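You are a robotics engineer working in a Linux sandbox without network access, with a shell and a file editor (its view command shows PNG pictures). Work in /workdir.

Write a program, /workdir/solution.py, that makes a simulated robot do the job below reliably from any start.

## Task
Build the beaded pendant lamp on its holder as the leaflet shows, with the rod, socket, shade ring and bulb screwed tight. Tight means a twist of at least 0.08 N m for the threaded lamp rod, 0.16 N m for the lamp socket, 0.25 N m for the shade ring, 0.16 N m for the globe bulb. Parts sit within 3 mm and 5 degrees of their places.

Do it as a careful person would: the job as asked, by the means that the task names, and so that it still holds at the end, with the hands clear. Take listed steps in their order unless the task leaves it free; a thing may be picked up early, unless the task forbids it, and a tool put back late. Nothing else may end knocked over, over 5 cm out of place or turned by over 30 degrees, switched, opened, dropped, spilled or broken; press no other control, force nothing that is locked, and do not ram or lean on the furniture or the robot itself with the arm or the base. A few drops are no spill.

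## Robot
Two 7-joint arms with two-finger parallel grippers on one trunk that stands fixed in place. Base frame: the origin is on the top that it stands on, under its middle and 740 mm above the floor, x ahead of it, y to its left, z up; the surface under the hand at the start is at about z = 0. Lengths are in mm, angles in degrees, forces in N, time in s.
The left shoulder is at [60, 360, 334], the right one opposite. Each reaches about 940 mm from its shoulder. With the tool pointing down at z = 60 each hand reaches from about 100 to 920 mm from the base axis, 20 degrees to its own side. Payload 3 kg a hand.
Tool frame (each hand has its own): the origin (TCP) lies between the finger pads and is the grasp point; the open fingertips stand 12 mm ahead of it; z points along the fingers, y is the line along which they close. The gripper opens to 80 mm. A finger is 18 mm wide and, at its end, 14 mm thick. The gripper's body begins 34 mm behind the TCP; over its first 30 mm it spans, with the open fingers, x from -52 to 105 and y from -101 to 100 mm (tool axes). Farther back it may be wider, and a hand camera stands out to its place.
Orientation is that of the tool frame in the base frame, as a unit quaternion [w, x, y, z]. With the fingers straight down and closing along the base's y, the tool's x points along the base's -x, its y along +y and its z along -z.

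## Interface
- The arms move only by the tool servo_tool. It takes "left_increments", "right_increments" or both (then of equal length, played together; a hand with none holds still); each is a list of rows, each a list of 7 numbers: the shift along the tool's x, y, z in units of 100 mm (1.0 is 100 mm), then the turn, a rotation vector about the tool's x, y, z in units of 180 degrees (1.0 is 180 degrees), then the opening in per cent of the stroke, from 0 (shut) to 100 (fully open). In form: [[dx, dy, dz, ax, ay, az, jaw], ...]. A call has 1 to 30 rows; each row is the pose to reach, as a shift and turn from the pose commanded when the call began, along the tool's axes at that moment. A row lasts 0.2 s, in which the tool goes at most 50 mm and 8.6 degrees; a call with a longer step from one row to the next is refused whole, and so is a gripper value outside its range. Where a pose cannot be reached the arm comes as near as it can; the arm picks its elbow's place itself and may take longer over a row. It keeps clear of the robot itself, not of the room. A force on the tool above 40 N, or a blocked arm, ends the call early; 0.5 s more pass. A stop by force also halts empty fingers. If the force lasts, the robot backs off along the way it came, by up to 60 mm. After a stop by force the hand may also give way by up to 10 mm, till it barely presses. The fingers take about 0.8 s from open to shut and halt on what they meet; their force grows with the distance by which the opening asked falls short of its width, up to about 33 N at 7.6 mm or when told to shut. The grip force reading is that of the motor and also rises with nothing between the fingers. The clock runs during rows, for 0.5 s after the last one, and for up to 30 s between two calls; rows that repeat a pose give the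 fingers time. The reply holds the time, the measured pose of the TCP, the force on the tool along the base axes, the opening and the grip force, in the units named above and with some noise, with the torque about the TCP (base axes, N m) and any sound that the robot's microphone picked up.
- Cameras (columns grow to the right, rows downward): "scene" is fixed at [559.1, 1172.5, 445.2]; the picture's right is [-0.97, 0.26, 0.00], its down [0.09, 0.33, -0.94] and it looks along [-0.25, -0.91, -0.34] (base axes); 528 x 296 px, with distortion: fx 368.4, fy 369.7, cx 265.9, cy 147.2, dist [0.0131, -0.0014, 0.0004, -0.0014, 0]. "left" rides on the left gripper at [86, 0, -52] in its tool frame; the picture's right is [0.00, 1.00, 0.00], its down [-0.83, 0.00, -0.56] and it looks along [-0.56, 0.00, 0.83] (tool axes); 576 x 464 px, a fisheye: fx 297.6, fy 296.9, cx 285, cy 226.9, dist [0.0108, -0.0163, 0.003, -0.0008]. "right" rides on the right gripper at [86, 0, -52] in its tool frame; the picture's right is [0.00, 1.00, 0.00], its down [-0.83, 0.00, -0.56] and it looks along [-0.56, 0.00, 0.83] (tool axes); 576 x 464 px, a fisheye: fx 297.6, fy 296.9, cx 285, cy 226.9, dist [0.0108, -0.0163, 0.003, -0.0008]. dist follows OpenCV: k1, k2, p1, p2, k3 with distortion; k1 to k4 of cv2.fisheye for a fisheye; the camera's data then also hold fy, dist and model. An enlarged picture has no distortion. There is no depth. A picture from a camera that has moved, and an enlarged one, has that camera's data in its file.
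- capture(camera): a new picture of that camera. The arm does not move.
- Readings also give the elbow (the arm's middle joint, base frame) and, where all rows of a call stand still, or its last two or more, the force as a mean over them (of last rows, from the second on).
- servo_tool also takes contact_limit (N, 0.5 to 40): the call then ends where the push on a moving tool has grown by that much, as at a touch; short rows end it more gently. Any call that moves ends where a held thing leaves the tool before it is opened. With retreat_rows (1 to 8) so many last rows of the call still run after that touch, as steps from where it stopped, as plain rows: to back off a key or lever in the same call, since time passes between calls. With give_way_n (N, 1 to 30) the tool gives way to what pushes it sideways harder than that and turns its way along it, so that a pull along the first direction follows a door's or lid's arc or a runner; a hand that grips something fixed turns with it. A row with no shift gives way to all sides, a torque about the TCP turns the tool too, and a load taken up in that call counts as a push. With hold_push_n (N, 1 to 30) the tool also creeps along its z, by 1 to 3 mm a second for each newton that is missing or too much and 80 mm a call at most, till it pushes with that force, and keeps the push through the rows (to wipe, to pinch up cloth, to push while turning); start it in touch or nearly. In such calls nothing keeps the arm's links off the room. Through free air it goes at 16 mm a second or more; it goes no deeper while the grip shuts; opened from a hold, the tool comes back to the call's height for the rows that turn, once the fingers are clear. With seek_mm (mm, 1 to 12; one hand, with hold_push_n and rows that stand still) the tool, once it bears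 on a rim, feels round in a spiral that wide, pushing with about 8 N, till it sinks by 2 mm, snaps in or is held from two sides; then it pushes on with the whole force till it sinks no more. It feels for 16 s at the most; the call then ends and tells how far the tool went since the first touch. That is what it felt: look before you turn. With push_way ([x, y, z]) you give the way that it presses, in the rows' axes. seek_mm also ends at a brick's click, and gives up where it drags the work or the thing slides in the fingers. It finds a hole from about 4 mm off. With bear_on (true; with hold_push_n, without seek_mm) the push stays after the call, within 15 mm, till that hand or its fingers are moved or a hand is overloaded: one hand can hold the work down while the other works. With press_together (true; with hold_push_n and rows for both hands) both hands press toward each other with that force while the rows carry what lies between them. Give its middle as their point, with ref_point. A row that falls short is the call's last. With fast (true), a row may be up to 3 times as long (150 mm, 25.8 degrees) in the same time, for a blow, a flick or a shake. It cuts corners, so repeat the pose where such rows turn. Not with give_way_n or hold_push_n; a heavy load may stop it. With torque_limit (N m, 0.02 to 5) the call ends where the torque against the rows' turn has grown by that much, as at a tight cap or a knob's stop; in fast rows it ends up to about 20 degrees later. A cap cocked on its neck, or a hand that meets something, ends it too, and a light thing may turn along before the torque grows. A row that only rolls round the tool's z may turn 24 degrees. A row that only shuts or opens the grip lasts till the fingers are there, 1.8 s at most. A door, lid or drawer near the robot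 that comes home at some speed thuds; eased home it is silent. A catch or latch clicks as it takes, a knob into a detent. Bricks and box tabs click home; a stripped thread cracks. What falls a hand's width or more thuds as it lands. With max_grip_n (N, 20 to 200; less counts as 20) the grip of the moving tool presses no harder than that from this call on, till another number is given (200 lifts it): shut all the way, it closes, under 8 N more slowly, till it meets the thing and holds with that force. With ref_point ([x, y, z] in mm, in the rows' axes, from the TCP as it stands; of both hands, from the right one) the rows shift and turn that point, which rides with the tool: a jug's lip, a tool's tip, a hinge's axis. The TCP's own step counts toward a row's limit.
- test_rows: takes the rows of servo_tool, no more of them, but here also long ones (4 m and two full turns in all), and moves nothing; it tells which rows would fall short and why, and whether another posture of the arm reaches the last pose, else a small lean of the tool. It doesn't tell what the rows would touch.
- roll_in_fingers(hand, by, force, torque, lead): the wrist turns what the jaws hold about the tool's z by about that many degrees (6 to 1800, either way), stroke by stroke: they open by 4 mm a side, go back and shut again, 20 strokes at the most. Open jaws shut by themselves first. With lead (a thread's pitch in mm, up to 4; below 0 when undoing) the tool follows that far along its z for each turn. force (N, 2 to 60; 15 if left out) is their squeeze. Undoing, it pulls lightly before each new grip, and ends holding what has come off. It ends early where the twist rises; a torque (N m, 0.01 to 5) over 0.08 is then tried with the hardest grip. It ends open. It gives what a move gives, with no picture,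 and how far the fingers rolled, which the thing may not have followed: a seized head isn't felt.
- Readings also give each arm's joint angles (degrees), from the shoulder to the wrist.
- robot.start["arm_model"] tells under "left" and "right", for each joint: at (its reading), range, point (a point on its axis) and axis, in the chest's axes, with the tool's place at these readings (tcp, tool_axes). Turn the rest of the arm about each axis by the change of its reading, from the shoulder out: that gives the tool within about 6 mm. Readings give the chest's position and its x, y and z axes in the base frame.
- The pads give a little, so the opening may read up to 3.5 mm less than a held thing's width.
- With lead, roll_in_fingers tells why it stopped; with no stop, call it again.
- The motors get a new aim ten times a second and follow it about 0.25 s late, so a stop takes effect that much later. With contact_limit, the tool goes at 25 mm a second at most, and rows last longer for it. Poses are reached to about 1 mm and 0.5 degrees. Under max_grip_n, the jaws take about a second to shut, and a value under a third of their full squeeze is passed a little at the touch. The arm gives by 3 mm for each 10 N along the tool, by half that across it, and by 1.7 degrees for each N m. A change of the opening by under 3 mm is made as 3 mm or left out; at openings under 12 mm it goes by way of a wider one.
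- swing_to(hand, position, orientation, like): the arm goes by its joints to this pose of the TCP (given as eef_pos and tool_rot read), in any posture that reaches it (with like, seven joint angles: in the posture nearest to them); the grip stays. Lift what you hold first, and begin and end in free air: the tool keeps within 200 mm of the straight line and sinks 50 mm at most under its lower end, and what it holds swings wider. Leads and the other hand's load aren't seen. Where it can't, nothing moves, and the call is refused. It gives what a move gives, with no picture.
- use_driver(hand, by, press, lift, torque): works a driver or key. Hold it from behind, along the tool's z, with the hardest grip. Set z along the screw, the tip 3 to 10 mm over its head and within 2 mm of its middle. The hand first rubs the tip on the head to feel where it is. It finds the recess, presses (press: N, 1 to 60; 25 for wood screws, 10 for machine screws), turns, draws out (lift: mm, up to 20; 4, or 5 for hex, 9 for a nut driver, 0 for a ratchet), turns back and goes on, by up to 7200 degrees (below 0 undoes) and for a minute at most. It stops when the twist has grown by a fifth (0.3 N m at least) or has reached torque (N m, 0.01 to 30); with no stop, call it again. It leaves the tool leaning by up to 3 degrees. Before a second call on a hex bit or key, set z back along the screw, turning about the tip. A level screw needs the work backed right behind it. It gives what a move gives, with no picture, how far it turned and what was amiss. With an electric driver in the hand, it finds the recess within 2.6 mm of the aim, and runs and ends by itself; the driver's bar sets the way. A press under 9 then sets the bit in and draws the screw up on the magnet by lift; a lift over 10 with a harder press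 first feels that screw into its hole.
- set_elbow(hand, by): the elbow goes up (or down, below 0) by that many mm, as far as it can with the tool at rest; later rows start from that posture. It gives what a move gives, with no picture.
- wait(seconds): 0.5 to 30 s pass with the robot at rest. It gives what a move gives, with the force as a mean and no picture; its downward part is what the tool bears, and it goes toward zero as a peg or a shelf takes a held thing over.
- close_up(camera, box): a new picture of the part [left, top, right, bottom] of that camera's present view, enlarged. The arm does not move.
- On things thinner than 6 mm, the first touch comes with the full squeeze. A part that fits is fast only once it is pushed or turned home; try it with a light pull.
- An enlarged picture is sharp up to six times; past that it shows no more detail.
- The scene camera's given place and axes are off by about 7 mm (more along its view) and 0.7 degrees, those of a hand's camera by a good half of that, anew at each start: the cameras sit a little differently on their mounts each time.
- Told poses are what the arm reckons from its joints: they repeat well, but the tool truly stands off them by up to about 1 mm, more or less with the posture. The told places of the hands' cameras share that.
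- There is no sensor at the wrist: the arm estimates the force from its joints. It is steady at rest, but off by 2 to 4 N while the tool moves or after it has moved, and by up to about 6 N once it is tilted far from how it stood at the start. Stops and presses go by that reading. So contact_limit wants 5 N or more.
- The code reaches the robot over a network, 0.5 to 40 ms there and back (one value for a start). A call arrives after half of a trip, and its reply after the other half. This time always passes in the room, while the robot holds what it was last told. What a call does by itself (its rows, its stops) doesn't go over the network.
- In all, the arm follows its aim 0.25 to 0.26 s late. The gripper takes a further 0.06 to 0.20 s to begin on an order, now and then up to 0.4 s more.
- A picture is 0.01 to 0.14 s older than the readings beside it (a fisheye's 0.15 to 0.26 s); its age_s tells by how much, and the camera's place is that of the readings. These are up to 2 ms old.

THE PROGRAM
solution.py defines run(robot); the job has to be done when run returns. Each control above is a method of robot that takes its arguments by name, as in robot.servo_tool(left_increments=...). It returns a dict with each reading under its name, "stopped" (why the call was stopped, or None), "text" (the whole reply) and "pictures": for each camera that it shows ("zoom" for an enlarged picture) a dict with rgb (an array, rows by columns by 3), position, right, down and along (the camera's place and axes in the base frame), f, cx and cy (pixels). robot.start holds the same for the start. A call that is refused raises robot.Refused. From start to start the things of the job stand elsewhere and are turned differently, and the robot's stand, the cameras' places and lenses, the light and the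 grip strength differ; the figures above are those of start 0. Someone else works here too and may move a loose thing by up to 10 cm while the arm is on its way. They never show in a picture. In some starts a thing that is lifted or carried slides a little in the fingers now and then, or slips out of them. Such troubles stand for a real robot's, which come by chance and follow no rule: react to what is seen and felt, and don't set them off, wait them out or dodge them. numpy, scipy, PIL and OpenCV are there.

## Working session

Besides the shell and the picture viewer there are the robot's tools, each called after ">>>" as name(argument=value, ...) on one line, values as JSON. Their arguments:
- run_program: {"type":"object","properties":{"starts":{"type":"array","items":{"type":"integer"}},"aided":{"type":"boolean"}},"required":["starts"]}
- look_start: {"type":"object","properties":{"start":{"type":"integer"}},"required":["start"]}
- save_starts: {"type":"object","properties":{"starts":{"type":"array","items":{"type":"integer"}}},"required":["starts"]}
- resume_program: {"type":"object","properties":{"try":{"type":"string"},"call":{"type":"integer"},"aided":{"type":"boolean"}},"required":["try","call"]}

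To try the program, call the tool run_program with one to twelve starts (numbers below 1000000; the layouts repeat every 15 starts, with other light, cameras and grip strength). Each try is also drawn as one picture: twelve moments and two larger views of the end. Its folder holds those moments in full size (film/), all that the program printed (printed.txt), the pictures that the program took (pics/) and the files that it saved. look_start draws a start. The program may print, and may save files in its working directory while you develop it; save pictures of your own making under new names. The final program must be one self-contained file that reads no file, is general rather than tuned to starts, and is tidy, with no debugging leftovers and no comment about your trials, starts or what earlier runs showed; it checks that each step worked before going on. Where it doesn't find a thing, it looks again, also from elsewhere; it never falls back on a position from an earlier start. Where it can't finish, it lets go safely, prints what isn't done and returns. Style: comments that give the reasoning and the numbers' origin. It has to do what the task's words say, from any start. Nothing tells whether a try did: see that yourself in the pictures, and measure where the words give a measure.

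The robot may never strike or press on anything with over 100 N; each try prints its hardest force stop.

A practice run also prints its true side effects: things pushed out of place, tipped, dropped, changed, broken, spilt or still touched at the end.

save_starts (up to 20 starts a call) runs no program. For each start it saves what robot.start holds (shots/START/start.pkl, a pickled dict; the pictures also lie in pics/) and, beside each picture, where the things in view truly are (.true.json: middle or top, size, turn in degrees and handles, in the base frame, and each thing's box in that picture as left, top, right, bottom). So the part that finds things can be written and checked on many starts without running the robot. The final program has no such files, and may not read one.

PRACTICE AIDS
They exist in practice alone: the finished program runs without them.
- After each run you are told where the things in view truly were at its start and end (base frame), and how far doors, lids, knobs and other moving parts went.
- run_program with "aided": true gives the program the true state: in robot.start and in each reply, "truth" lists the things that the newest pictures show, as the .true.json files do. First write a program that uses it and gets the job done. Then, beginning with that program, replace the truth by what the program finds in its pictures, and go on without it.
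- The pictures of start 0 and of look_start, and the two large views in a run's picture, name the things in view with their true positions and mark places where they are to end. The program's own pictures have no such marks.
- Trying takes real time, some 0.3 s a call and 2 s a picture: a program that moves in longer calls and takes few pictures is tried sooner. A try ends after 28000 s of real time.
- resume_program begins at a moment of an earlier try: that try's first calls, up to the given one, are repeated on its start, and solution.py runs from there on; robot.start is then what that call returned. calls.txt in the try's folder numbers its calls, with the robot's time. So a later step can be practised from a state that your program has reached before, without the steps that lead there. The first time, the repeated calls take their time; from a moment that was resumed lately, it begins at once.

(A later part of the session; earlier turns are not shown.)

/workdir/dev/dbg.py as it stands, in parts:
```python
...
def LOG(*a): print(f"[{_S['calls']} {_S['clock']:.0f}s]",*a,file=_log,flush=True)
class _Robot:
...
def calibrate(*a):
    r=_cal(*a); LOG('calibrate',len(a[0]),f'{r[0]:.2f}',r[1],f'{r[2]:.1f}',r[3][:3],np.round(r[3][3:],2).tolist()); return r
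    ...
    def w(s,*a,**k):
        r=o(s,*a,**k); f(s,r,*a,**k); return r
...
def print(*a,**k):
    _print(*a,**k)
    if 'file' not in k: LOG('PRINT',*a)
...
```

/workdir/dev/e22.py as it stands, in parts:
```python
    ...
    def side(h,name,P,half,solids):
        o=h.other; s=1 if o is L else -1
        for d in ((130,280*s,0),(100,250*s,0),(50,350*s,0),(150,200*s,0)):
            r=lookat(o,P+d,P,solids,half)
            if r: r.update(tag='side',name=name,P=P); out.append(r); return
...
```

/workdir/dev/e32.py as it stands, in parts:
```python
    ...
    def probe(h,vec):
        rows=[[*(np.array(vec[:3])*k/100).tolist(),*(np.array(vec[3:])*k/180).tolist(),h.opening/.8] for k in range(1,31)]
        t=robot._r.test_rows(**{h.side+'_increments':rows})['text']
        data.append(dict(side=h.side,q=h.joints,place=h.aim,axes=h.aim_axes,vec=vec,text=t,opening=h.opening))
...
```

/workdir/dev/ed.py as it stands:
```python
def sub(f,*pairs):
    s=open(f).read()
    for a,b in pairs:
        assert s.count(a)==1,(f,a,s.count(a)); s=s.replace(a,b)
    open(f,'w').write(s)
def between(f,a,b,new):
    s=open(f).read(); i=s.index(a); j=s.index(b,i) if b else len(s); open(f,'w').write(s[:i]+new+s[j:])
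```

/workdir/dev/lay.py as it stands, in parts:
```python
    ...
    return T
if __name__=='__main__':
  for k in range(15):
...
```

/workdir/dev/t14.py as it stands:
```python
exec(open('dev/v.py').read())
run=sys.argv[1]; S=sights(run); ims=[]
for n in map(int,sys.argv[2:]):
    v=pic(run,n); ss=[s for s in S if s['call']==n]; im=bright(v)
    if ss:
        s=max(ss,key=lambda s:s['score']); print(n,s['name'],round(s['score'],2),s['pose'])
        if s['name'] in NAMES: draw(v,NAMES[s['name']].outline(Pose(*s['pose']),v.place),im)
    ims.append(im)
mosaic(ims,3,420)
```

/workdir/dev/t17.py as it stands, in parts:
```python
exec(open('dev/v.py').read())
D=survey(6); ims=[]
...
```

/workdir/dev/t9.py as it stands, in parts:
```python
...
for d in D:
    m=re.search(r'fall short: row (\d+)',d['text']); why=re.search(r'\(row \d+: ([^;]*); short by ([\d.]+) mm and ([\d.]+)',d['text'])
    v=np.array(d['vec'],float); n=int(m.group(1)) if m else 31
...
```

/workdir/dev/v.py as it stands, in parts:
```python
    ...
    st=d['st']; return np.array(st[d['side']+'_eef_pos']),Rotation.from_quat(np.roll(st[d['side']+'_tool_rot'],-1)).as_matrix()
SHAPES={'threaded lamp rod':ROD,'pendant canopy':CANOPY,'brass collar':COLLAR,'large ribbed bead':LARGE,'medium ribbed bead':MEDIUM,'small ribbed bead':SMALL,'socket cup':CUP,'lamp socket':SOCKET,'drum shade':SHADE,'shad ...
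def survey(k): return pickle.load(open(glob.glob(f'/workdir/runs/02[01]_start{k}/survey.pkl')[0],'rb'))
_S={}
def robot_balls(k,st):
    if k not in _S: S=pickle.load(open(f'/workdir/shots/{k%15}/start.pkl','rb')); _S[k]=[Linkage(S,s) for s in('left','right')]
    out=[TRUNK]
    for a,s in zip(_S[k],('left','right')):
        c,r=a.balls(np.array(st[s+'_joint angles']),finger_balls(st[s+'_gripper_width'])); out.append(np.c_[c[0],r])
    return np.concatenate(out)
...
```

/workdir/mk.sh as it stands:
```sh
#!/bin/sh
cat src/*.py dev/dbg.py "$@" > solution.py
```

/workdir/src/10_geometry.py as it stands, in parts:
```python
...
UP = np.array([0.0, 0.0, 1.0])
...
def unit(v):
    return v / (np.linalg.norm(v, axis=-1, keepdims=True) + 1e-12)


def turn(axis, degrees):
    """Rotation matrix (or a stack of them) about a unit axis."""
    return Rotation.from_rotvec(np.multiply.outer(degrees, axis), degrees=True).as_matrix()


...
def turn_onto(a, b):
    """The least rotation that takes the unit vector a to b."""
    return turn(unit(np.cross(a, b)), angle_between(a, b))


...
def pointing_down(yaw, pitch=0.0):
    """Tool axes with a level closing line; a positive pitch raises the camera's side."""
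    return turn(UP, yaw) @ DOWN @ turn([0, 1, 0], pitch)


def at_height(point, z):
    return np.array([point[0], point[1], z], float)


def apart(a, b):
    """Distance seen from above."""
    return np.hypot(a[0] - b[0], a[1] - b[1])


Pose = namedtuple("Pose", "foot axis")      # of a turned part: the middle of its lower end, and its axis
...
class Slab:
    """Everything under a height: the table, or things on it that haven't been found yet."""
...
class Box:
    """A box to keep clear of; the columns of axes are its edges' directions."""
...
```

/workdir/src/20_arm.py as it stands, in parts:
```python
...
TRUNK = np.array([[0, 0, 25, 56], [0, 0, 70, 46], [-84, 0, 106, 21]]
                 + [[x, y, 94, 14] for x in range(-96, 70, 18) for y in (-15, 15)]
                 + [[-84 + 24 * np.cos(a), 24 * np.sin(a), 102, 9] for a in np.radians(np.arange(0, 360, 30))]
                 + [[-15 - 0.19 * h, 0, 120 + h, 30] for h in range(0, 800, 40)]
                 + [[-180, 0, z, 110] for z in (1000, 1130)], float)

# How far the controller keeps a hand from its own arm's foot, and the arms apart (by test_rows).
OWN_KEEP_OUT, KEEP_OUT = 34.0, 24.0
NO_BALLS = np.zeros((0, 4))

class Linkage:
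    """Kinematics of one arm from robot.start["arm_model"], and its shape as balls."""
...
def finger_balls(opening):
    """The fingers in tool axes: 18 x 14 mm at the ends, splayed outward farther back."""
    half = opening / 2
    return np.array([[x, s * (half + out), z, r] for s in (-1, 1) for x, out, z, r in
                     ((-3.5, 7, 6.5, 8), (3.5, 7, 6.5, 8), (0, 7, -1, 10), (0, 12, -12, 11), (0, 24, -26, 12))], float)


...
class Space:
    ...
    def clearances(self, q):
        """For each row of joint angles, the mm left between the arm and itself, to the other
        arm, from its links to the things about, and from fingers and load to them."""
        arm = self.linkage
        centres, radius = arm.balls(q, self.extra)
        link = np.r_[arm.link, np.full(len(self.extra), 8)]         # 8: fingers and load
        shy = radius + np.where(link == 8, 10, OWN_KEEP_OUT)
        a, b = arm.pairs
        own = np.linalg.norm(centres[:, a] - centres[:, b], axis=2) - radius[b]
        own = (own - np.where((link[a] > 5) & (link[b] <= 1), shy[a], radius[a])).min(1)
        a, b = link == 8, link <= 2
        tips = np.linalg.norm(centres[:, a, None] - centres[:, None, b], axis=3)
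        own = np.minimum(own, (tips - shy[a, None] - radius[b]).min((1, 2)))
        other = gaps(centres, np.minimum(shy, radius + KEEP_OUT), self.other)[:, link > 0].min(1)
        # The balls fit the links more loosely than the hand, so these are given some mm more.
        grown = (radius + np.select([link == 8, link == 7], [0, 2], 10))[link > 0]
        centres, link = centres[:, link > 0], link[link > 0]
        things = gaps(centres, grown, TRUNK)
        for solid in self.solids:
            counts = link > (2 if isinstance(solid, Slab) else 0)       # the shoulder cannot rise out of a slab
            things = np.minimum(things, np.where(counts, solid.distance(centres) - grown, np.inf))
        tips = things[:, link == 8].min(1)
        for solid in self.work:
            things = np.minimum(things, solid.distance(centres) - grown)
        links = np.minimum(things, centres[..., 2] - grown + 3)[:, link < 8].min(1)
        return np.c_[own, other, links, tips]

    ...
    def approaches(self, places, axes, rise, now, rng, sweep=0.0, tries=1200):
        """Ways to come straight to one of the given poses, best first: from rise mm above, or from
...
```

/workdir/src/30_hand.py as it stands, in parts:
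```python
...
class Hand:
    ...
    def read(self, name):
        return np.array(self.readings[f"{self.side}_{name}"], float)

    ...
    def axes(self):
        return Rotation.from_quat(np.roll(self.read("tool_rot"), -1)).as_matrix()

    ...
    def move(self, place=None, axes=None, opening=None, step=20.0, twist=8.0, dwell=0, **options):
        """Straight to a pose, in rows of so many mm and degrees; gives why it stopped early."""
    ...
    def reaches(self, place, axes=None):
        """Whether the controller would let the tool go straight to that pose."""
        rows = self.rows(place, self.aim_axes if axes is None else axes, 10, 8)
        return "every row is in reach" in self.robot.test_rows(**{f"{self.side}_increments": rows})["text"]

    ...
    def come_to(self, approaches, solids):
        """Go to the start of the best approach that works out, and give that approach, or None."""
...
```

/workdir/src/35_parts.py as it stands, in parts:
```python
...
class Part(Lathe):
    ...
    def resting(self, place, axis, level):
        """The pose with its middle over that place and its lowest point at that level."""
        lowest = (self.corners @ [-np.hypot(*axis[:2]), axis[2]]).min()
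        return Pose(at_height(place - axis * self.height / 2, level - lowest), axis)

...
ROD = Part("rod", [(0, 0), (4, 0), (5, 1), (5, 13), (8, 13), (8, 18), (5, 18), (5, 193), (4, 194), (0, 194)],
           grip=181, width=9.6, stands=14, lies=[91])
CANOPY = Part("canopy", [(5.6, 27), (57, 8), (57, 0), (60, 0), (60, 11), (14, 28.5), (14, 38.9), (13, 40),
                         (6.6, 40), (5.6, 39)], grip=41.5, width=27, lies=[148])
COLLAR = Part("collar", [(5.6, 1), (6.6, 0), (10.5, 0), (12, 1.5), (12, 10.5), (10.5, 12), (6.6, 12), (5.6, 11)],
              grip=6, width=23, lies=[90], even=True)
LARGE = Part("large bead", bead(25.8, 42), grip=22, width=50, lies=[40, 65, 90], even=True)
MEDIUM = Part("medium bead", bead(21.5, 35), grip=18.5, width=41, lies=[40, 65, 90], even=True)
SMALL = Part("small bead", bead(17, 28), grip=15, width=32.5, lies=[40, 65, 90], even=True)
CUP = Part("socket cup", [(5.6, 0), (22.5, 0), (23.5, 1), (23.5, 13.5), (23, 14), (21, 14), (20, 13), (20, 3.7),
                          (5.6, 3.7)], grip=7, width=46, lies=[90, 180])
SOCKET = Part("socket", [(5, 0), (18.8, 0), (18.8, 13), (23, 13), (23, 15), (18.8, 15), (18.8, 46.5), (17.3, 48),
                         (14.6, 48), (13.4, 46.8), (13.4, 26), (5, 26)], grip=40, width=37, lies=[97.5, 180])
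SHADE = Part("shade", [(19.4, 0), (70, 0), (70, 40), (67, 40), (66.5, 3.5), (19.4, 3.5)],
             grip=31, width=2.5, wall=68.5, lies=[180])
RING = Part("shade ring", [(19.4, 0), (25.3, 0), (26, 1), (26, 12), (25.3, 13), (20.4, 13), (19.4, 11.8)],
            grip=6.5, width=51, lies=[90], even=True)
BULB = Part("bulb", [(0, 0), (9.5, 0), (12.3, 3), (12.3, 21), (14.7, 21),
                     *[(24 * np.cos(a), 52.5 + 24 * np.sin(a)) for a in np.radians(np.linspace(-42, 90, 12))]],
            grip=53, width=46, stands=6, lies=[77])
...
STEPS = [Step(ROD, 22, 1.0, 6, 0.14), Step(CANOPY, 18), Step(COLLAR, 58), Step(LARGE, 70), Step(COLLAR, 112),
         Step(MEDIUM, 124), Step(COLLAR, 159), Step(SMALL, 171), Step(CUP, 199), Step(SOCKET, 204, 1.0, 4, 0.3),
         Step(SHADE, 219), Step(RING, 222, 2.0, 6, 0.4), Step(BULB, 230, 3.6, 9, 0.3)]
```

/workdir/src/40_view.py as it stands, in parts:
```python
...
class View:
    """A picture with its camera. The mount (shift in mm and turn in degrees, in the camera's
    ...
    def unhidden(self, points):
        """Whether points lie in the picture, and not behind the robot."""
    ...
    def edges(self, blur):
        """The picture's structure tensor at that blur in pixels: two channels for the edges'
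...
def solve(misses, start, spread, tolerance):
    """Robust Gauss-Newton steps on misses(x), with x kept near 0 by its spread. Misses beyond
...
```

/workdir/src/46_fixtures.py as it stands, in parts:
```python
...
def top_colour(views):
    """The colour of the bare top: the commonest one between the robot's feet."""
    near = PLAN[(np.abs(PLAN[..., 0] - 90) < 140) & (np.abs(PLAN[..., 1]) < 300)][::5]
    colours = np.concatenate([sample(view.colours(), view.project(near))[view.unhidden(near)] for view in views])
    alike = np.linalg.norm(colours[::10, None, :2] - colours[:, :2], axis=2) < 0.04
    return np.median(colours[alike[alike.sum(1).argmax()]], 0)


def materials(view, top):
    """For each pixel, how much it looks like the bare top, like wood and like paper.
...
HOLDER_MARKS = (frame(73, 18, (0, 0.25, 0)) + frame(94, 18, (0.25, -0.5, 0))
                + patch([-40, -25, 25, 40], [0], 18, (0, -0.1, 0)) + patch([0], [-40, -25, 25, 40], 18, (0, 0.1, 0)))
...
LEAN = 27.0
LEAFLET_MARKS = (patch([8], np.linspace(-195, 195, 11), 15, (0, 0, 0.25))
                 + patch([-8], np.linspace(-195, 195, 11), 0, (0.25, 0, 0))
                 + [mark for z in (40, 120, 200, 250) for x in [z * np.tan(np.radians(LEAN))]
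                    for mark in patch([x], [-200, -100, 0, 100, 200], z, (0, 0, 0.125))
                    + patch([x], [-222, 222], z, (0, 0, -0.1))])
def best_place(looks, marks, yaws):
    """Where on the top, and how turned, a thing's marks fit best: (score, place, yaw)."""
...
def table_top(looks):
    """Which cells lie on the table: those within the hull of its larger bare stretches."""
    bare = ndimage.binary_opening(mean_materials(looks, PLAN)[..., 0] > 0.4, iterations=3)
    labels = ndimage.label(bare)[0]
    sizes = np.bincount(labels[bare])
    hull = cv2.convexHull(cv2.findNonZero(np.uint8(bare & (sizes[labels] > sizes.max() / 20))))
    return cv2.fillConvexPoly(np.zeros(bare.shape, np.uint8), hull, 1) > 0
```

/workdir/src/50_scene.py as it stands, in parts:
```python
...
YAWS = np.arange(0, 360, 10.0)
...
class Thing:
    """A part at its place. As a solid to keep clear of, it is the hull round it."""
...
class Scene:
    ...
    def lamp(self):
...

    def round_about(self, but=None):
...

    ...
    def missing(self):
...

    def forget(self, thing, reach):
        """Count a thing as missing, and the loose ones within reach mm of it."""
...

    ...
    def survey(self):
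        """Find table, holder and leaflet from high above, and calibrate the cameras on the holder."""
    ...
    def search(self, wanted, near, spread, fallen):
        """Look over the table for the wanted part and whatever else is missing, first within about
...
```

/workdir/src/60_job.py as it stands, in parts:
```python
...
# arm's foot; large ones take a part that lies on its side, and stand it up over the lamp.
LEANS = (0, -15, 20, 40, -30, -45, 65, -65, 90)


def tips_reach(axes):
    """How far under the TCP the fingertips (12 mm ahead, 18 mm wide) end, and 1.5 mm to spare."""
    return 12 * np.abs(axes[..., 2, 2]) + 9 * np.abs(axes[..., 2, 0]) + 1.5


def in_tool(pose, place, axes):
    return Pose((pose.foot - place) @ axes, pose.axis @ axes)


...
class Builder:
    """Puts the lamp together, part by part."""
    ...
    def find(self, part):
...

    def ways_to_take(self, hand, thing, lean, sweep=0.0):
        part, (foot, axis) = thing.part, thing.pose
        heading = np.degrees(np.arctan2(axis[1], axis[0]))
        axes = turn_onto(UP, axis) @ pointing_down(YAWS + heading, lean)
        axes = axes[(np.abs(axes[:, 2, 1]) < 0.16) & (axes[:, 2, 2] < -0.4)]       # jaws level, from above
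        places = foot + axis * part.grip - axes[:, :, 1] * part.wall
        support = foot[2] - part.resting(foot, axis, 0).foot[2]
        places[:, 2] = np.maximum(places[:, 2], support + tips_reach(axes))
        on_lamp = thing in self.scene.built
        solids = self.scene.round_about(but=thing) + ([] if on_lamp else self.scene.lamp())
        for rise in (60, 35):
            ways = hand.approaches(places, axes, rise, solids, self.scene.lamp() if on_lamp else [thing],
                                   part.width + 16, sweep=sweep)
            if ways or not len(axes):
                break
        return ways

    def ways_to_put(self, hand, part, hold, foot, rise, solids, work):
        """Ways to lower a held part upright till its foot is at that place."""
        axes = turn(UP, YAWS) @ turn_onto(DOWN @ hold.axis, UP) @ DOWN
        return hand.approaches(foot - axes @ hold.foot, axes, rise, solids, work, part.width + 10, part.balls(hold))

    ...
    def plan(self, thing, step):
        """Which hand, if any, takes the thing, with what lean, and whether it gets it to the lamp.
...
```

```bash
cd /workdir && cat > dev/t18.py <<'E'
# offline planning of all steps for the true layouts
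import sys,glob,pickle,time
exec(''.join(open(f).read() for f in sorted(glob.glob('/workdir/src/*.py'))))
np.set_printoptions(precision=0,suppress=True,linewidth=200)
SH={'threaded lamp rod':ROD,'pendant canopy':CANOPY,'brass collar':COLLAR,'large ribbed bead':LARGE,'medium ribbed bead':MEDIUM,'small ribbed bead':SMALL,'socket cup':CUP,'lamp socket':SOCKET,'drum shade':SHADE,'shade ring':RING,'globe bulb':BULB}
def setup(k):
    try: return pickle.load(open(f'tmp/world{k}.pkl','rb'))
    except FileNotFoundError: pass
    D=pickle.load(open(glob.glob(f'/workdir/runs/02[01]_start{k}/survey.pkl')[0],'rb'))
    S=pickle.load(open(f'/workdir/shots/{k}/start.pkl','rb')); L=[Linkage(S,s) for s in('left','right')]
    vs={'left':[],'right':[]}; T=[]
    for d in D:
        balls=[TRUNK]
        for a,s in zip(L,vs):
            c,r=a.balls(np.array(d['st'][s+'_joint angles']),finger_balls(80)); balls.append(np.c_[c[0],r])
        vs[d['side']].append(View(d['full'],np.zeros(6),np.concatenate(balls)))
        for t in d['truth']:
            if t['name'] in SH and not any(u['name']==t['name'] and apart(u['centre'],t['centre'])<3 for u in T): T.append(t)
    looks=[(v,materials(v,top_colour(vs[s]))) for s in vs for v in vs[s]]
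    W=dict(T=T,holder=best_place(looks,HOLDER_MARKS,np.arange(0,180,2)),leaf=best_place(looks,LEAFLET_MARKS,np.arange(0,360,2)),top=table_top(looks))
    sc,p,y,_=calibrate([v for v in vs['right'] if v.unhidden(W['holder'][1])],*W['holder'][1:]); W['holder2']=(p,y)
    pickle.dump(W,open(f'tmp/world{k}.pkl','wb')); return W
def world(k):
    W=setup(k)
    class Rb: start=pickle.load(open(f'/workdir/shots/{k}/start.pkl','rb'))
    b=Builder(Rb); s=b.scene; s.holder,yaw=W['holder2']
    if k in(0,3): s.holder=np.array([202.,244,0])
    s.board=Box(s.holder,turn(UP,yaw),[162,162,37]); s.top=W['top']
    _,place,ly=W['leaf']; axes=turn(UP,ly)@turn([0,1,0],LEAN); s.fixed=[Box(place+axes@[80,0,148],axes,[180,440,317])]
    s.loose=[Thing(SH[t['name']],Pose(at_height(t['centre'],SH[t['name']].stands),UP)) for t in W['T']]
    bulb,rod=(next(t.pose for t in s.loose if t.part is p) for p in(BULB,ROD)); s.holes={BULB:bulb,ROD:rod}
    x,y,_=way=unit(at_height(rod.foot-bulb.foot,0)); s.fixed.append(Box(at_height(bulb.foot,0)+24*way,turn(UP,np.degrees(np.arctan2(y,x))),[134,56,52]))
    return b,W
if __name__=='__main__':
  for k in map(int,sys.argv[1:]):
    b,W=world(k); s=b.scene; out=[]; t0=time.time()
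    for step in STEPS:
        if step.part in s.missing(): out.append('?'); th=None
        else:
            th=b.find(step.part); h,lean,direct=b.plan(th,step)
            c=b.ways_to_take(h,th,lean)[0].cost if h and b.ways_to_take(h,th,lean) else -1
            out.append(f"{step.part.name[:4]}:{h.side[0] if h else 'NONE'}{lean or ''}{'' if direct else '!'}({c:.0f})"); s.forget(th,0)
        s.built.append(Thing(step.part,Pose(s.holder+step.seat*UP,UP))); b.done+=1
        if step.lead: out[-1]+='['+','.join(f'{w[0].cost:.0f}' if w else '-' for w in (b.ways_to_take(h,s.built[-1],0,85) for h in b.hands))+']'
    print(k,f"{W['holder'][0]:.2f} {W['leaf'][0]:.2f}",' '.join(out),f'{time.time()-t0:.0f}s',flush=True)
E
(python dev/t18.py 0 3 1 2 4 5 6 7 > tmp/o1.txt 2>&1 & python dev/t18.py 8 9 10 11 12 13 14 > tmp/o2.txt 2>&1; wait); cat tmp/o1.txt tmp/o2.txt
```

```text
0 0.88 0.73 rod:r(46)[-,-] cano:l40(20) coll:l40(60) larg:l40(28) coll:r(26) medi:l40(20) coll:l40(22) smal:l40(19) sock:r(26) sock:r-15(36)[-,-] shad:r(24) shad:NONE!(-1)[-,-] bulb:l40(32)[-,-] 72s
3 0.86 0.71 rod:r(46)[-,-] cano:l40(19) coll:r20(72) larg:l40(19) coll:NONE!(-1) medi:l40(19) coll:r-15(33) smal:l40(20) sock:r(29) sock:r(31)[-,-] shad:r(30) shad:l-15(53)[-,-] bulb:l40(32)[-,-] 79s
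1 1.08 0.73 rod:r(27)[20,19] cano:l(25) coll:r(29) larg:r(22) coll:r(24) medi:l(44) coll:r(17) smal:r-15(30) sock:l(26) sock:r(30)[18,18] shad:r(18) shad:l(24)[30,30] bulb:r(38)[21,22] 33s
2 0.95 0.74 rod:l(19)[20,20] cano:l(29) coll:r20(48) larg:r(29) coll:r(35) medi:l(44) coll:r(29) smal:r(20) sock:l(27) sock:r(26)[18,19] shad:l(19) shad:l-15(29)[30,30] bulb:r(38)[22,22] 46s
4 0.99 0.75 rod:l(19)[20,20] cano:l(20) coll:r(40) larg:r(28) coll:r(26) medi:l40(84) coll:l(29) smal:l(39) sock:l(40) sock:l(18)[18,18] shad:r(20) shad:l(29)[30,30] bulb:r(39)[22,22] 40s
5 0.98 0.77 rod:r(26)[20,19] cano:l(24) coll:r20(41) larg:r(26) coll:r(37) medi:l40(59) coll:r(27) smal:l(39) sock:l(38) sock:l(18)[18,18] shad:r(20) shad:l-15(29)[30,30] bulb:r(38)[22,22] 47s
6 1.01 0.74 rod:r(26)[19,19] cano:l(19) coll:r20(32) larg:r(27) coll:r(33) medi:NONE!(-1) coll:r(21) smal:r(20) sock:l(27) sock:l-15(43)[17,18] shad:r(19) shad:l40!(42)[29,30] bulb:r(38)[21,22] 44s
7 1.03 0.74 rod:r(26)[20,21] cano:l(23) coll:l(33) larg:r-15(28) coll:r(24) medi:r(23) coll:r(18) smal:r-15(29) sock:l(25) sock:l(18)[18,17] shad:r(16) shad:l(19)[30,29] bulb:r(38)[22,21] 28s
8 0.99 0.74 rod:r(26)[20,18] cano:l(20) coll:r20(36) larg:r-30(36) coll:r(30) medi:r40(35) coll:r(18) smal:r(24) sock:l(28) sock:l(20)[18,17] shad:r(17) shad:l-15(71)[30,29] bulb:r(37)[21,21] 62s
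9 1.01 0.82 rod:r(25)[20,18] cano:l(21) coll:NONE!(-1) larg:r(27) coll:r(31) medi:l(39) coll:r(22) smal:r(22) sock:l(32) sock:l(22)[19,17] shad:r(21) shad:r(40)[31,29] bulb:r(37)[22,21] 39s
10 1.06 0.74 rod:l(21)[18,20] cano:l(20) coll:l(23) larg:r(34) coll:r(25) medi:l(39) coll:r(17) smal:r(19) sock:l(33) sock:l(19)[17,19] shad:r(17) shad:l(23)[28,31] bulb:r(39)[21,23] 30s
11 1.00 0.70 rod:r(25)[16,28] cano:l(23) coll:l(32) larg:r(23) coll:l(21) medi:l(43) coll:l(26) smal:r-15(27) sock:l(31) sock:l(26)[15,25] shad:r(18) shad:l(30)[27,37] bulb:r(32)[20,27] 35s
12 0.96 0.70 rod:l(20)[19,21] cano:l(18) coll:r20(27) larg:r(22) coll:l(34) medi:l(41) coll:r(17) smal:l(39) sock:r(37) sock:l(21)[17,20] shad:r(19) shad:l(22)[29,32] bulb:r(40)[21,23] 36s
13 0.91 0.76 rod:l(18)[21,20] cano:l(20) coll:r20(36) larg:r(24) coll:l20(39) medi:l40(60) coll:l(33) smal:r(22) sock:l(23) sock:l(17)[19,19] shad:r(17) shad:l(20)[31,30] bulb:r(38)[23,22] 49s
14 1.02 0.75 rod:r(26)[19,19] cano:l(21) coll:r(39) larg:r(24) coll:r(30) medi:l40(45) coll:r(28) smal:l(37) sock:l(26) sock:l(21)[18,18] shad:r(17) shad:l(23)[30,30] bulb:r(38)[22,22] 38s
```

```bash
cd /workdir && cat dev/e31.py; cat runs/032*/printed.txt | head -30
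```

```text
def run(robot):
    robot=_Robot(robot); b=Builder(robot); L,R=b.hands; data=[]
    H=np.array([202.,244,0]); solids=[slab(280)]
    for h in b.hands: h.move(at_height(h.place,max(390,h.place[2])))
    def probe(kind,vec):
        rows=[[*(np.array(vec[:3])*k/100).tolist(),*(np.array(vec[3:])*k/180).tolist(),R.opening/.8] for k in range(1,31)]
        t=robot._r.test_rows(right_increments=rows)['text']
        data.append(dict(ql=L.joints,qr=R.joints,place=R.aim,axes=R.aim_axes,vec=vec,text=t,opening=R.opening,lo=L.opening))
    for rest in ([39,0,-90,100,0,90,-45],[39,-20,-90,100,0,90,-45],[15,0,-70,100,0,90,-45],[-51,0,0,100,0,90,-45],[63,0,-115,100,0,90,-45],[-141,15,90,100,0,90,-45]):
        rest=np.array(rest,float)
        w=R.come_to(R.approaches(np.array([[300,-100,380.]]),pointing_down(np.array([0.])),0,solids),solids)
        ok=L.travel(rest,solids); LOG('rest',rest,ok,L.joints,L.place)
        for z in (210,250,300,350):
            for yaw in (-39,):
                ax=pointing_down(np.array([yaw+180.0]))
                p=H+z*UP+60*unit(np.array([142,-116,0.]))
                sp=Space(R.linkage,[slab(150),Box([520,130,130],turn(UP,-46),[200,420,265])],L.balls(),R.opening,NO_BALLS)
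                ways=sp.approaches(p[None],ax,0,R.joints,R.rng,60)
                if not ways: LOG('no way',z); continue
                ok=R.travel(ways[0].there,[slab(150),Box([520,130,130],turn(UP,-46),[200,420,265])]) and R.settle(p,ax[0]); LOG(z,ok,R.joints,R.axes[:,0])
                if not ok: continue
                for d in (0,-30,30): probe('shift',[*(R.aim_axes.T@turn(UP,141+d)[:,0]*5),0,0,0])
                for back in (30,0):
                    p=H+z*UP+back*unit(np.array([142,-116,0.]))
                    if not R.reaches(p): break
                    R.settle(p,ax[0])
                    probe('roll',[0,0,0,0,0,3]); probe('roll',[0,0,0,0,0,-3]); probe('up',[0,0,-5,0,0,0])
                R.settle(H+z*UP+60*unit(np.array([142,-116,0.])),ax[0])
        pickle.dump(data,open('probe.pkl','wb'))
```

```bash
cd /workdir && cat > dev/e33.py <<'E'

def run(robot):
    robot=_Robot(robot); b=Builder(robot); L,R=b.hands; data=[]
    solids=[Slab(280)]
    for h in b.hands: h.move(at_height(h.place,max(390,h.place[2])))
    L.move(opening=57)
    for heading in (49,-5):
      out=turn(UP,heading)[:,0]
      for lean,yaws in ((0,(0,45,90,180)),(20,(0,45)),(30,(0,30)),(40,(0,30,60)),(50,(0,30)),(-15,(180,135)),(-25,(180,150))):
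        for yaw in yaws:
            ax=pointing_down(np.array([heading+yaw+0.]),lean); p=L.base+330*out+400*UP
            ways=L.approaches(p[None],ax,0,solids)
            ways=[w for w in ways if abs(w.there[4])<90 and abs(w.there[2])<60]
            if not(ways and L.come_to(ways,solids)): LOG('no way',lean,yaw); continue
            pts=[L.base+330*out+20*UP]+[L.base+(200-4*k)*out+20*UP for k in range(29)]
            rows=[[*(L.aim_axes.T@(q-L.aim)/100).tolist(),0,0,0,L.opening/.8] for q in pts]
            t=robot._r.test_rows(left_increments=rows)['text']
            data.append(dict(q=L.joints,pts=pts,axes=L.aim_axes,text=t,lean=lean,yaw=yaw,heading=heading,start=L.aim))
    pickle.dump(data,open('probe.pkl','wb'))
E
./mk.sh dev/e33.py
```

```text
(no output)
```

>>> run_program(starts=[6])

```text
start 6: the program ran to its end; ended at 128 s after 149 calls; force stops 0; side effects: none; picture: runs/036_start6/film.png
truly, at the start (base frame, mm): pendant canopy middle [447.0, 471.0, 20.0], turned -99.0 degrees; brass collar middle [274.0, 145.0, 6.0], turned -106.0 degrees; large ribbed bead middle [212.0, 287.0, 21.0], turned -62.0 degrees; brass collar middle [299.0, 248.0, 6.0], turned -83.0 degrees; medium ribbed bead middle [148.0, 461.0, 18.0], turned -62.0 degrees; brass collar middle [370.0, 31.0, 6.0], turned -73.0 degrees; small ribbed bead middle [303.0, 306.0, 14.0], turned -83.0 degrees; socket cup middle [283.0, -159.0, 7.0], turned -79.0 degrees; drum shade middle [422.0, -198.0, 20.0], turned -104.0 degrees; threaded lamp rod middle [400.0, -314.0, 111.0], turned -90.0 degrees; lamp socket middle [138.0, -246.0, 24.0], turned -93.0 degrees; shade ring middle [196.0, -372.0, 7.0], turned -118.0 degrees; globe bulb middle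 [400.0, -372.0, 44.0], turned -90.0 degrees; leaflet middle [536.0, 133.0, 133.0], turned -85.0 degrees
truly, at the end (base frame, mm): pendant canopy middle [447.0, 471.0, 20.0], turned -99.0 degrees; brass collar middle [274.0, 145.0, 6.0], turned -106.0 degrees; large ribbed bead middle [212.0, 287.0, 21.0], turned -62.0 degrees; brass collar middle [299.0, 248.0, 6.0], turned -83.0 degrees; medium ribbed bead middle [148.0, 461.0, 18.0], turned -62.0 degrees; brass collar middle [370.0, 31.0, 6.0], turned -73.0 degrees; small ribbed bead middle [303.0, 306.0, 14.0], turned -83.0 degrees; socket cup middle [283.0, -159.0, 7.0], turned -79.0 degrees; drum shade middle [422.0, -198.0, 20.0], turned -104.0 degrees; threaded lamp rod middle [400.0, -314.0, 111.0], turned -90.0 degrees; lamp socket middle [138.0, -246.0, 24.0], turned -93.0 degrees; shade ring middle [196.0, -372.0, 7.0], turned -118.0 degrees; globe bulb middle [400.0, -372.0, 44.0], turned -90.0 degrees; leaflet middle [536.0, 133.0, 133.0], turned -85.0 degrees
```

```bash
cd /workdir && cat runs/036_start6/log.txt | grep -v come_to | head; cat > dev/t19.py <<'E'
exec(open('dev/v.py').read())
import re
np.set_printoptions(precision=0)
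D=pickle.load(open('runs/036_start6/probe.pkl','rb')); S=pickle.load(open('shots/6/start.pkl','rb')); A=Linkage(S,'left')
print(D[0]['text'][:600])
for d in D:
    m=re.search(r'row (\d+)',d['text']); n=int(m.group(1)) if m and 'every row is in' not in d['text'] else 31
    q=d['q'][None]; prev=d['start']
    for p in d['pts'][:n-1]:
        for s in np.linspace(prev,p,int(np.linalg.norm(p-prev)/20)+2)[1:]: q,ok=A.solve(q,s,d['axes'])
        prev=p
    c,r=A.balls(q,finger_balls(57)); link=np.r_[A.link,np.full(10,8)]
    G=(np.linalg.norm(c[0][:,None]-c[0][link<=1],axis=2)-r[:,None]-r[link<=1]).min(1)
    i7=np.nonzero(link==7)[0]
    print(d['heading'],d['lean'],d['yaw'],'r',round(apart(prev,[60,360])),q[0],'l6',G[link==6].min().round(),'body',G[i7[:3]].min().round(),'cam',G[i7[3:6]].min().round(),'box',G[i7[6:10]].min().round(),'palm',G[i7[10:]].min().round(),'fing',G[link==8].min().round(),'|',re.sub(r'.*?row \d+','',d['text'].replace('\n',' '),1)[:70])
E
python dev/t19.py 2>&1 | grep -v Deprec
```

```text
  print(d['heading'],d['lean'],d['yaw'],'r',round(apart(prev,[60,360])),q[0],'l6',G[link==6].min().round(),'body',G[i7[:3]].min().round(),'cam',G[i7[3:6]].min().round(),'box',G[i7[6:10]].min().round(),'palm',G[i7[10:]].min().round(),'fing',G[link==8].min().round(),'|',re.sub(r'.*?row \d+','',d['text'].replace('\n',' '),1)[:70])
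left hand would fall short: row 2, 3, 4, 5, 6, 7, 8, 9, 10, 11, 12, 13, 14, 15, 16, 17, 18, 19, 20, 21, 22, 23, 24, 25, 26, 27, 28, 29, 30 (row 2: the arm would meet the robot's body; short by 4.0 mm and 0.0 degrees; no clear posture reaches the last pose from here)
49 0 0 r 330 [-49.  17.  -0. 165.  -1.  -1.   1.] l6 131.0 body 221.0 cam 152.0 box 282.0 palm 232.0 fing 245.0 | , 3, 4, 5, 6, 7, 8, 9, 10, 11, 12, 13, 14, 15, 16, 17, 18, 19, 20, 21,
49 0 45 r 164 [  77.  -34. -119.  172.   56.  -31.   -2.] l6 41.0 body 121.0 cam 128.0 box 198.0 palm 110.0 fing 144.0 | , 13, 14, 15, 16, 17, 18, 19, 20, 21, 22, 23, 24, 25, 26, 27, 28, 29, 
49 0 90 r 196 [-35.   3. -15. 172.  -4. -12.  93.] l6 99.0 body 174.0 cam 265.0 box 253.0 palm 174.0 fing 223.0 | , 5, 6, 7, 8, 9, 10, 11, 12, 13, 14, 15, 16, 17, 18, 19, 20, 21, 22, 2
49 0 180 r 148 [-162.  -38.  118.  172.  -54.  -31. -127.] l6 98.0 body 140.0 cam 234.0 box 125.0 palm 155.0 fing 173.0 | , 17, 18, 19, 20, 21, 22, 23, 24, 25, 26, 27, 28, 29, 30 (row 16: the 
49 20 0 r 172 [-38.   6.  -8. 172.   7.  15.  -4.] l6 103.0 body 175.0 cam 92.0 box 215.0 palm 174.0 fing 167.0 | , 11, 12, 13, 14, 15, 16, 17, 18, 19, 20, 21, 22, 23, 24, 25, 26, 27, 
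49 20 45 r 168 [-27.   9. -14. 172.  67.  19. -15.] l6 95.0 body 114.0 cam 82.0 box 158.0 palm 89.0 fing 101.0 | , 12, 13, 14, 15, 16, 17, 18, 19, 20, 21, 22, 23, 24, 25, 26, 27, 28, 
49 30 0 r 156 [-41.   9.  -6. 172.   4.  26.  -3.] l6 97.0 body 141.0 cam 53.0 box 160.0 palm 126.0 fing 107.0 | , 15, 16, 17, 18, 19, 20, 21, 22, 23, 24, 25, 26, 27, 28, 29, 30 (row 
49 30 30 r 152 [-33.   9. -15. 172.  39.  28.  -9.] l6 92.0 body 129.0 cam 56.0 box 147.0 palm 100.0 fing 87.0 | , 16, 17, 18, 19, 20, 21, 22, 23, 24, 25, 26, 27, 28, 29, 30 (row 15: 
49 40 0 r 136 [-40.  13.  -7. 172.   4.  36.  -3.] l6 89.0 body 106.0 cam 19.0 box 106.0 palm 79.0 fing 50.0 | , 20, 21, 22, 23, 24, 25, 26, 27, 28, 29, 30 (row 19: the arm would me
49 40 30 r 136 [-40.  13. -14. 172.  31.  37.  -8.] l6 86.0 body 100.0 cam 24.0 box 99.0 palm 65.0 fing 36.0 | , 20, 21, 22, 23, 24, 25, 26, 27, 28, 29, 30 (row 19: the arm would me
49 40 60 r 144 [-41.  14. -21. 172.  56.  41. -11.] l6 82.0 body 74.0 cam 47.0 box 91.0 palm 34.0 fing 33.0 | , 18, 19, 20, 21, 22, 23, 24, 25, 26, 27, 28, 29, 30 (row 17: the arm 
49 50 0 r 120 [-39.  18.  -8. 168.   5.  45.  -4.] l6 109.0 body 105.0 cam 21.0 box 91.0 palm 68.0 fing 34.0 | , 24, 25, 26, 27, 28, 29, 30 (row 23: the arm would meet the robot's b
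49 50 30 r 120 [-46.  18. -12. 168.  26.  46.  -8.] l6 104.0 body 98.0 cam 23.0 box 84.0 palm 57.0 fing 20.0 | , 24, 25, 26, 27, 28, 29, 30 (row 23: the arm would meet the robot's b
49 -15 180 r 330 [ -28.   18.  -17.  156.   16.   23. -191.] l6 182.0 body 253.0 cam 327.0 box 213.0 palm 249.0 fing 244.0 | , 3, 4, 5, 6, 7, 8, 9, 10, 11, 12, 13, 14, 15, 16, 17, 18, 19, 20, 21,
49 -15 135 r 188 [  40.  -35. -113.  172.  -92.   46. -157.] l6 41.0 body 95.0 cam 173.0 box 84.0 palm 68.0 fing 80.0 | , 7, 8, 9, 10, 11, 12, 13, 14, 15, 16, 17, 18, 19, 20, 21, 22, 23, 24,
49 -25 180 r 168 [  44.  -30. -119.  171.  -65.   41. -137.] l6 47.0 body 110.0 cam 172.0 box 67.0 palm 99.0 fing 82.0 | , 12, 13, 14, 15, 16, 17, 18, 19, 20, 21, 22, 23, 24, 25, 26, 27, 28, 
49 -25 150 r 176 [  49.  -32. -116.  170.  -74.   49. -151.] l6 54.0 body 112.0 cam 170.0 box 72.0 palm 81.0 fing 72.0 | , 10, 11, 12, 13, 14, 15, 16, 17, 18, 19, 20, 21, 22, 23, 24, 25, 26, 
-5 0 0 r 330 [ 32.  19. -12. 159.  61.   5. -46.] l6 161.0 body 221.0 cam 148.0 box 279.0 palm 230.0 fing 243.0 | , 3, 4, 5, 6, 7, 8, 9, 10, 11, 12, 13, 14, 15, 16, 17, 18, 19, 20, 21,
-5 0 45 r 172 [ 42.  16. -14. 168. 136.   6. -67.] l6 40.0 body 50.0 cam 38.0 box 107.0 palm 34.0 fing 52.0 | , 11, 12, 13, 14, 15, 16, 17, 18, 19, 20, 21, 22, 23, 24, 25, 26, 27, 
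-5 0 90 r 330 [  5.  17.   0. 165.   3.  -1.  88.] l6 131.0 body 180.0 cam 244.0 box 230.0 palm 153.0 fing 188.0 | , 3, 4, 5, 6, 7, 8, 9, 10, 11, 12, 13, 14, 15, 16, 17, 18, 19, 20, 21,
-5 0 180 r 152 [-108.   32.   60.  172. -121.   32. -112.] l6 91.0 body 97.0 cam 187.0 box 77.0 palm 103.0 fing 115.0 | , 16, 17, 18, 19, 20, 21, 22, 23, 24, 25, 26, 27, 28, 29, 30 (row 15: 
-5 20 0 r 180 [ 12.   7.  -5. 172.   5.  15.  -3.] l6 101.0 body 171.0 cam 87.0 box 205.0 palm 165.0 fing 157.0 | , 9, 10, 11, 12, 13, 14, 15, 16, 17, 18, 19, 20, 21, 22, 23, 24, 25, 2
-5 20 45 r 168 [ 24.   8. -12. 172.  67.  19. -15.] l6 96.0 body 114.0 cam 83.0 box 154.0 palm 85.0 fing 97.0 | , 12, 13, 14, 15, 16, 17, 18, 19, 20, 21, 22, 23, 24, 25, 26, 27, 28, 
-5 30 0 r 160 [  8.   9.  -2. 172.   1.  26.  -1.] l6 97.0 body 139.0 cam 51.0 box 154.0 palm 120.0 fing 102.0 | , 14, 15, 16, 17, 18, 19, 20, 21, 22, 23, 24, 25, 26, 27, 28, 29, 30 (
-5 30 30 r 160 [ 11.   9.  -7. 172.  34.  27.  -6.] l6 95.0 body 130.0 cam 56.0 box 141.0 palm 94.0 fing 81.0 | , 14, 15, 16, 17, 18, 19, 20, 21, 22, 23, 24, 25, 26, 27, 28, 29, 30 (
-5 40 0 r 144 [  7.  13.  -1. 171.   1.  36.  -1.] l6 99.0 body 114.0 cam 27.0 box 111.0 palm 83.0 fing 56.0 | , 18, 19, 20, 21, 22, 23, 24, 25, 26, 27, 28, 29, 30 (row 17: the arm 
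-5 40 30 r 144 [  5.  13.  -7. 171.  27.  37.  -5.] l6 94.0 body 107.0 cam 32.0 box 101.0 palm 65.0 fing 38.0 | , 18, 19, 20, 21, 22, 23, 24, 25, 26, 27, 28, 29, 30 (row 17: the arm 
-5 40 60 r 152 [  6.  13. -14. 172.  53.  40.  -9.] l6 89.0 body 77.0 cam 52.0 box 89.0 palm 30.0 fing 33.0 | , 16, 17, 18, 19, 20, 21, 22, 23, 24, 25, 26, 27, 28, 29, 30 (row 15: 
-5 50 0 r 124 [  8.  18.  -2. 167.   1.  45.  -1.] l6 114.0 body 109.0 cam 25.0 box 91.0 palm 69.0 fing 36.0 | , 23, 24, 25, 26, 27, 28, 29, 30 (row 22: the arm would meet the robot
-5 50 30 r 128 [  0.  18.  -6. 167.  23.  46.  -5.] l6 111.0 body 106.0 cam 31.0 box 86.0 palm 57.0 fing 22.0 | , 22, 23, 24, 25, 26, 27, 28, 29, 30 (row 21: the arm would meet the r
-5 -15 180 r 330 [  14.   17.   -7.  156.    7.   22. -185.] l6 187.0 body 253.0 cam 324.0 box 210.0 palm 246.0 fing 241.0 | , 3, 4, 5, 6, 7, 8, 9, 10, 11, 12, 13, 14, 15, 16, 17, 18, 19, 20, 21,
-5 -15 135 r 188 [  95.  -33. -114.  172.  -91.   44. -157.] l6 42.0 body 95.0 cam 172.0 box 79.0 palm 68.0 fing 78.0 | , 7, 8, 9, 10, 11, 12, 13, 14, 15, 16, 17, 18, 19, 20, 21, 22, 23, 24,
-5 -25 180 r 168 [ 102.  -27. -121.  172.  -62.   37. -140.] l6 46.0 body 110.0 cam 168.0 box 65.0 palm 96.0 fing 80.0 | , 12, 13, 14, 15, 16, 17, 18, 19, 20, 21, 22, 23, 24, 25, 26, 27, 28, 
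-5 -25 150 r 176 [ 101.  -35. -115.  170.  -76.   52. -150.] l6 55.0 body 112.0 cam 168.0 box 69.0 palm 82.0 fing 70.0 | , 10, 11, 12, 13, 14, 15, 16, 17, 18, 19, 20, 21, 22, 23, 24, 25, 26, 
```

```bash
cd /workdir
cat > /tmp/e.py <<'E'
exec(open('dev/ed.py').read())
sub('src/20_arm.py',('''# How far the controller keeps a hand from its own arm's foot, and the arms apart (by test_rows).
OWN_KEEP_OUT, KEEP_OUT = 34.0, 24.0
''','''# How far the controller keeps a wrist from its own arm's foot, and all else apart (by test_rows).
WRIST_KEEP_OUT, KEEP_OUT = 38.0, 25.0
'''),
('shy = radius + np.where(link == 8, 10, OWN_KEEP_OUT)','shy = radius + np.select([link == 8, link == 6], [10, WRIST_KEEP_OUT], KEEP_OUT)'))
between('src/60_job.py','def tips_reach','def in_tool','')
sub('src/60_job.py',('(0, -15, 20, 40, -30, -45, 65, -65, 90)','(0, -15, 20, 40, 47, -30, -45, 65, -65, 90)'))
between('src/60_job.py','    def ways_to_take','    def ways_to_put','''    def grips(self, thing, lean):
        """The tool's places and axes for taking a thing with level jaws, from above."""
        part, (foot, axis) = thing.part, thing.pose
        # Round a standing part, the grips include those along the board's edges.
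        x, y, _ = axis if abs(axis[2]) < 0.999 else self.scene.board.axes[:, 0]
        axes = turn_onto(UP, axis) @ pointing_down(YAWS + np.degrees(np.arctan2(y, x)), lean)
        axes = axes[(np.abs(axes[:, 2, 1]) < 0.16) & (axes[:, 2, 2] < -0.4)]
        places = foot + axis * part.grip - axes[:, :, 1] * part.wall
        # The fingertips (12 mm ahead, 18 mm wide) and the body's corner stay clear of what it rests on.
        tips, body = np.abs(axes[:, 2]) @ [9, 0, 12], axes[:, 2] @ [54, 0, 35]
        lowest = foot[2] - part.resting(foot, axis, 0).foot[2] + np.maximum(tips + 1.5, body + 3.5)
        raised = places + np.maximum(lowest - places[:, 2], 0)[:, None] * UP
        holds = raised[:, 2] - tips < places[:, 2] - 1
        return raised[holds], axes[holds]

    def ways_to_take(self, hand, thing, lean, sweep=0.0):
        """Ways down to a grip. Where room is short, the way is too, and the pads go 4 mm off centre."""
        scene, (places, axes) = self.scene, self.grips(thing, lean)
        solids, work = scene.round_about(but=thing), scene.lamp() if thing in scene.built else [thing]
        solids += [] if thing in scene.built else scene.lamp()
        opening = thing.part.width + 16
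        ways = hand.approaches(places, axes, 60, solids, work, opening, sweep=sweep)
        if not ways or ways[0].cost > 60:
            aside = 4 * np.cross(axes[:, :, 1], UP) * (not sweep and thing.part is not ROD)
            ways += hand.approaches(np.r_[places, places + aside, places - aside], np.tile(axes, (3, 1, 1)), 35,
                                    solids, work, opening, sweep=sweep)
        return sorted(ways, key=lambda way: way.cost)

''')
E
python /tmp/e.py; (python dev/t18.py 0 3 1 2 4 5 6  > tmp/o1.txt 2>&1 & python dev/t18.py 7 8 9 10 11 12 13 14 > tmp/o2.txt 2>&1; wait); cat tmp/o1.txt tmp/o2.txt
```

```text
0 0.88 0.73 rod:r(46)[-,-] cano:l40(20) coll:l47(55) larg:l47(30) coll:r(26) medi:l40(20) coll:l40(22) smal:l40(19) sock:r(26) sock:r-15(36)[-,-] shad:r(24) shad:NONE!(-1)[-,-] bulb:r(55)[-,-] 64s
3 0.86 0.71 rod:r(46)[-,-] cano:l40(19) coll:l40(58) larg:l40(19) coll:NONE!(-1) medi:l40(19) coll:r-15(35) smal:l40(20) sock:r(28) sock:r(31)[-,-] shad:r(29) shad:r-15(62)[-,-] bulb:l40(32)[-,-] 70s
1 1.08 0.73 rod:r(27)[20,19] cano:l(25) coll:r(29) larg:r(22) coll:r(24) medi:l(45) coll:r(17) smal:r-15(30) sock:l(26) sock:r(30)[18,18] shad:r(18) shad:l(24)[30,30] bulb:r(38)[21,22] 26s
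2 0.95 0.74 rod:l(19)[20,20] cano:l(29) coll:r40(38) larg:r(29) coll:r(35) medi:l(44) coll:r(29) smal:r(20) sock:l(27) sock:r(26)[18,19] shad:r(21) shad:l-15(30)[30,30] bulb:r(38)[22,22] 36s
4 0.99 0.75 rod:l(19)[20,19] cano:l(20) coll:r(40) larg:r(28) coll:r(25) medi:l-15(53) coll:l(30) smal:l(39) sock:l(40) sock:l(18)[19,18] shad:r(20) shad:l(29)[30,30] bulb:r(39)[22,22] 38s
5 0.98 0.77 rod:r(26)[20,19] cano:l(24) coll:r20(41) larg:r(27) coll:r(35) medi:l47(46) coll:r(27) smal:l(38) sock:l(38) sock:l(18)[18,18] shad:r(20) shad:r(50)[30,30] bulb:r(38)[22,22] 47s
6 1.01 0.74 rod:r(26)[19,20] cano:l(19) coll:r20(32) larg:r(28) coll:r(32) medi:l47(52) coll:r(21) smal:r(20) sock:l(27) sock:l40(32)[17,18] shad:r(19) shad:r-15(63)[29,30] bulb:r(38)[21,22] 55s
7 1.03 0.74 rod:r(26)[20,18] cano:l(23) coll:l(33) larg:r-15(29) coll:r(24) medi:r(23) coll:r(18) smal:l(47) sock:l(25) sock:l(18)[18,17] shad:r(16) shad:l(19)[30,31] bulb:r(38)[22,21] 28s
8 0.99 0.74 rod:r(26)[20,18] cano:l(20) coll:r20(36) larg:r-30(36) coll:r(30) medi:r40(35) coll:r(18) smal:r(24) sock:l(28) sock:l(20)[18,17] shad:r(17) shad:r-15(53)[30,29] bulb:r(37)[21,21] 60s
9 1.01 0.82 rod:r(25)[20,18] cano:l(21) coll:NONE!(-1) larg:r(27) coll:r(32) medi:l(40) coll:r(22) smal:r(22) sock:l(33) sock:l(22)[19,17] shad:r(21) shad:r(39)[31,29] bulb:r(37)[22,21] 35s
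10 1.06 0.74 rod:l(21)[18,20] cano:l(20) coll:l(23) larg:r(35) coll:r(24) medi:l(39) coll:r(17) smal:r(19) sock:l(33) sock:l(19)[17,19] shad:r(17) shad:l(23)[28,31] bulb:r(39)[21,23] 25s
11 1.00 0.70 rod:r(25)[16,28] cano:l(23) coll:l(32) larg:r(23) coll:l(21) medi:l(43) coll:l(26) smal:r-15(27) sock:l(31) sock:l(26)[15,25] shad:r(18) shad:l(30)[27,37] bulb:r(32)[20,27] 29s
12 0.96 0.70 rod:l(20)[19,21] cano:l(18) coll:l-15(44) larg:r(22) coll:l(34) medi:l(41) coll:r(17) smal:l(39) sock:r(37) sock:l(21)[17,20] shad:r(19) shad:l(22)[29,32] bulb:r(40)[21,23] 29s
13 0.91 0.76 rod:l(18)[21,20] cano:l(20) coll:r20(36) larg:r(24) coll:l20(40) medi:l47(46) coll:l(33) smal:r(22) sock:l(23) sock:l(17)[19,19] shad:r(17) shad:l(20)[31,30] bulb:r(38)[23,22] 44s
14 1.02 0.75 rod:r(26)[19,19] cano:l(21) coll:r(41) larg:r(24) coll:r(31) medi:l47(39) coll:r(29) smal:l(37) sock:l(26) sock:l(21)[18,18] shad:r(17) shad:l(23)[30,30] bulb:r(38)[22,22] 36s
```

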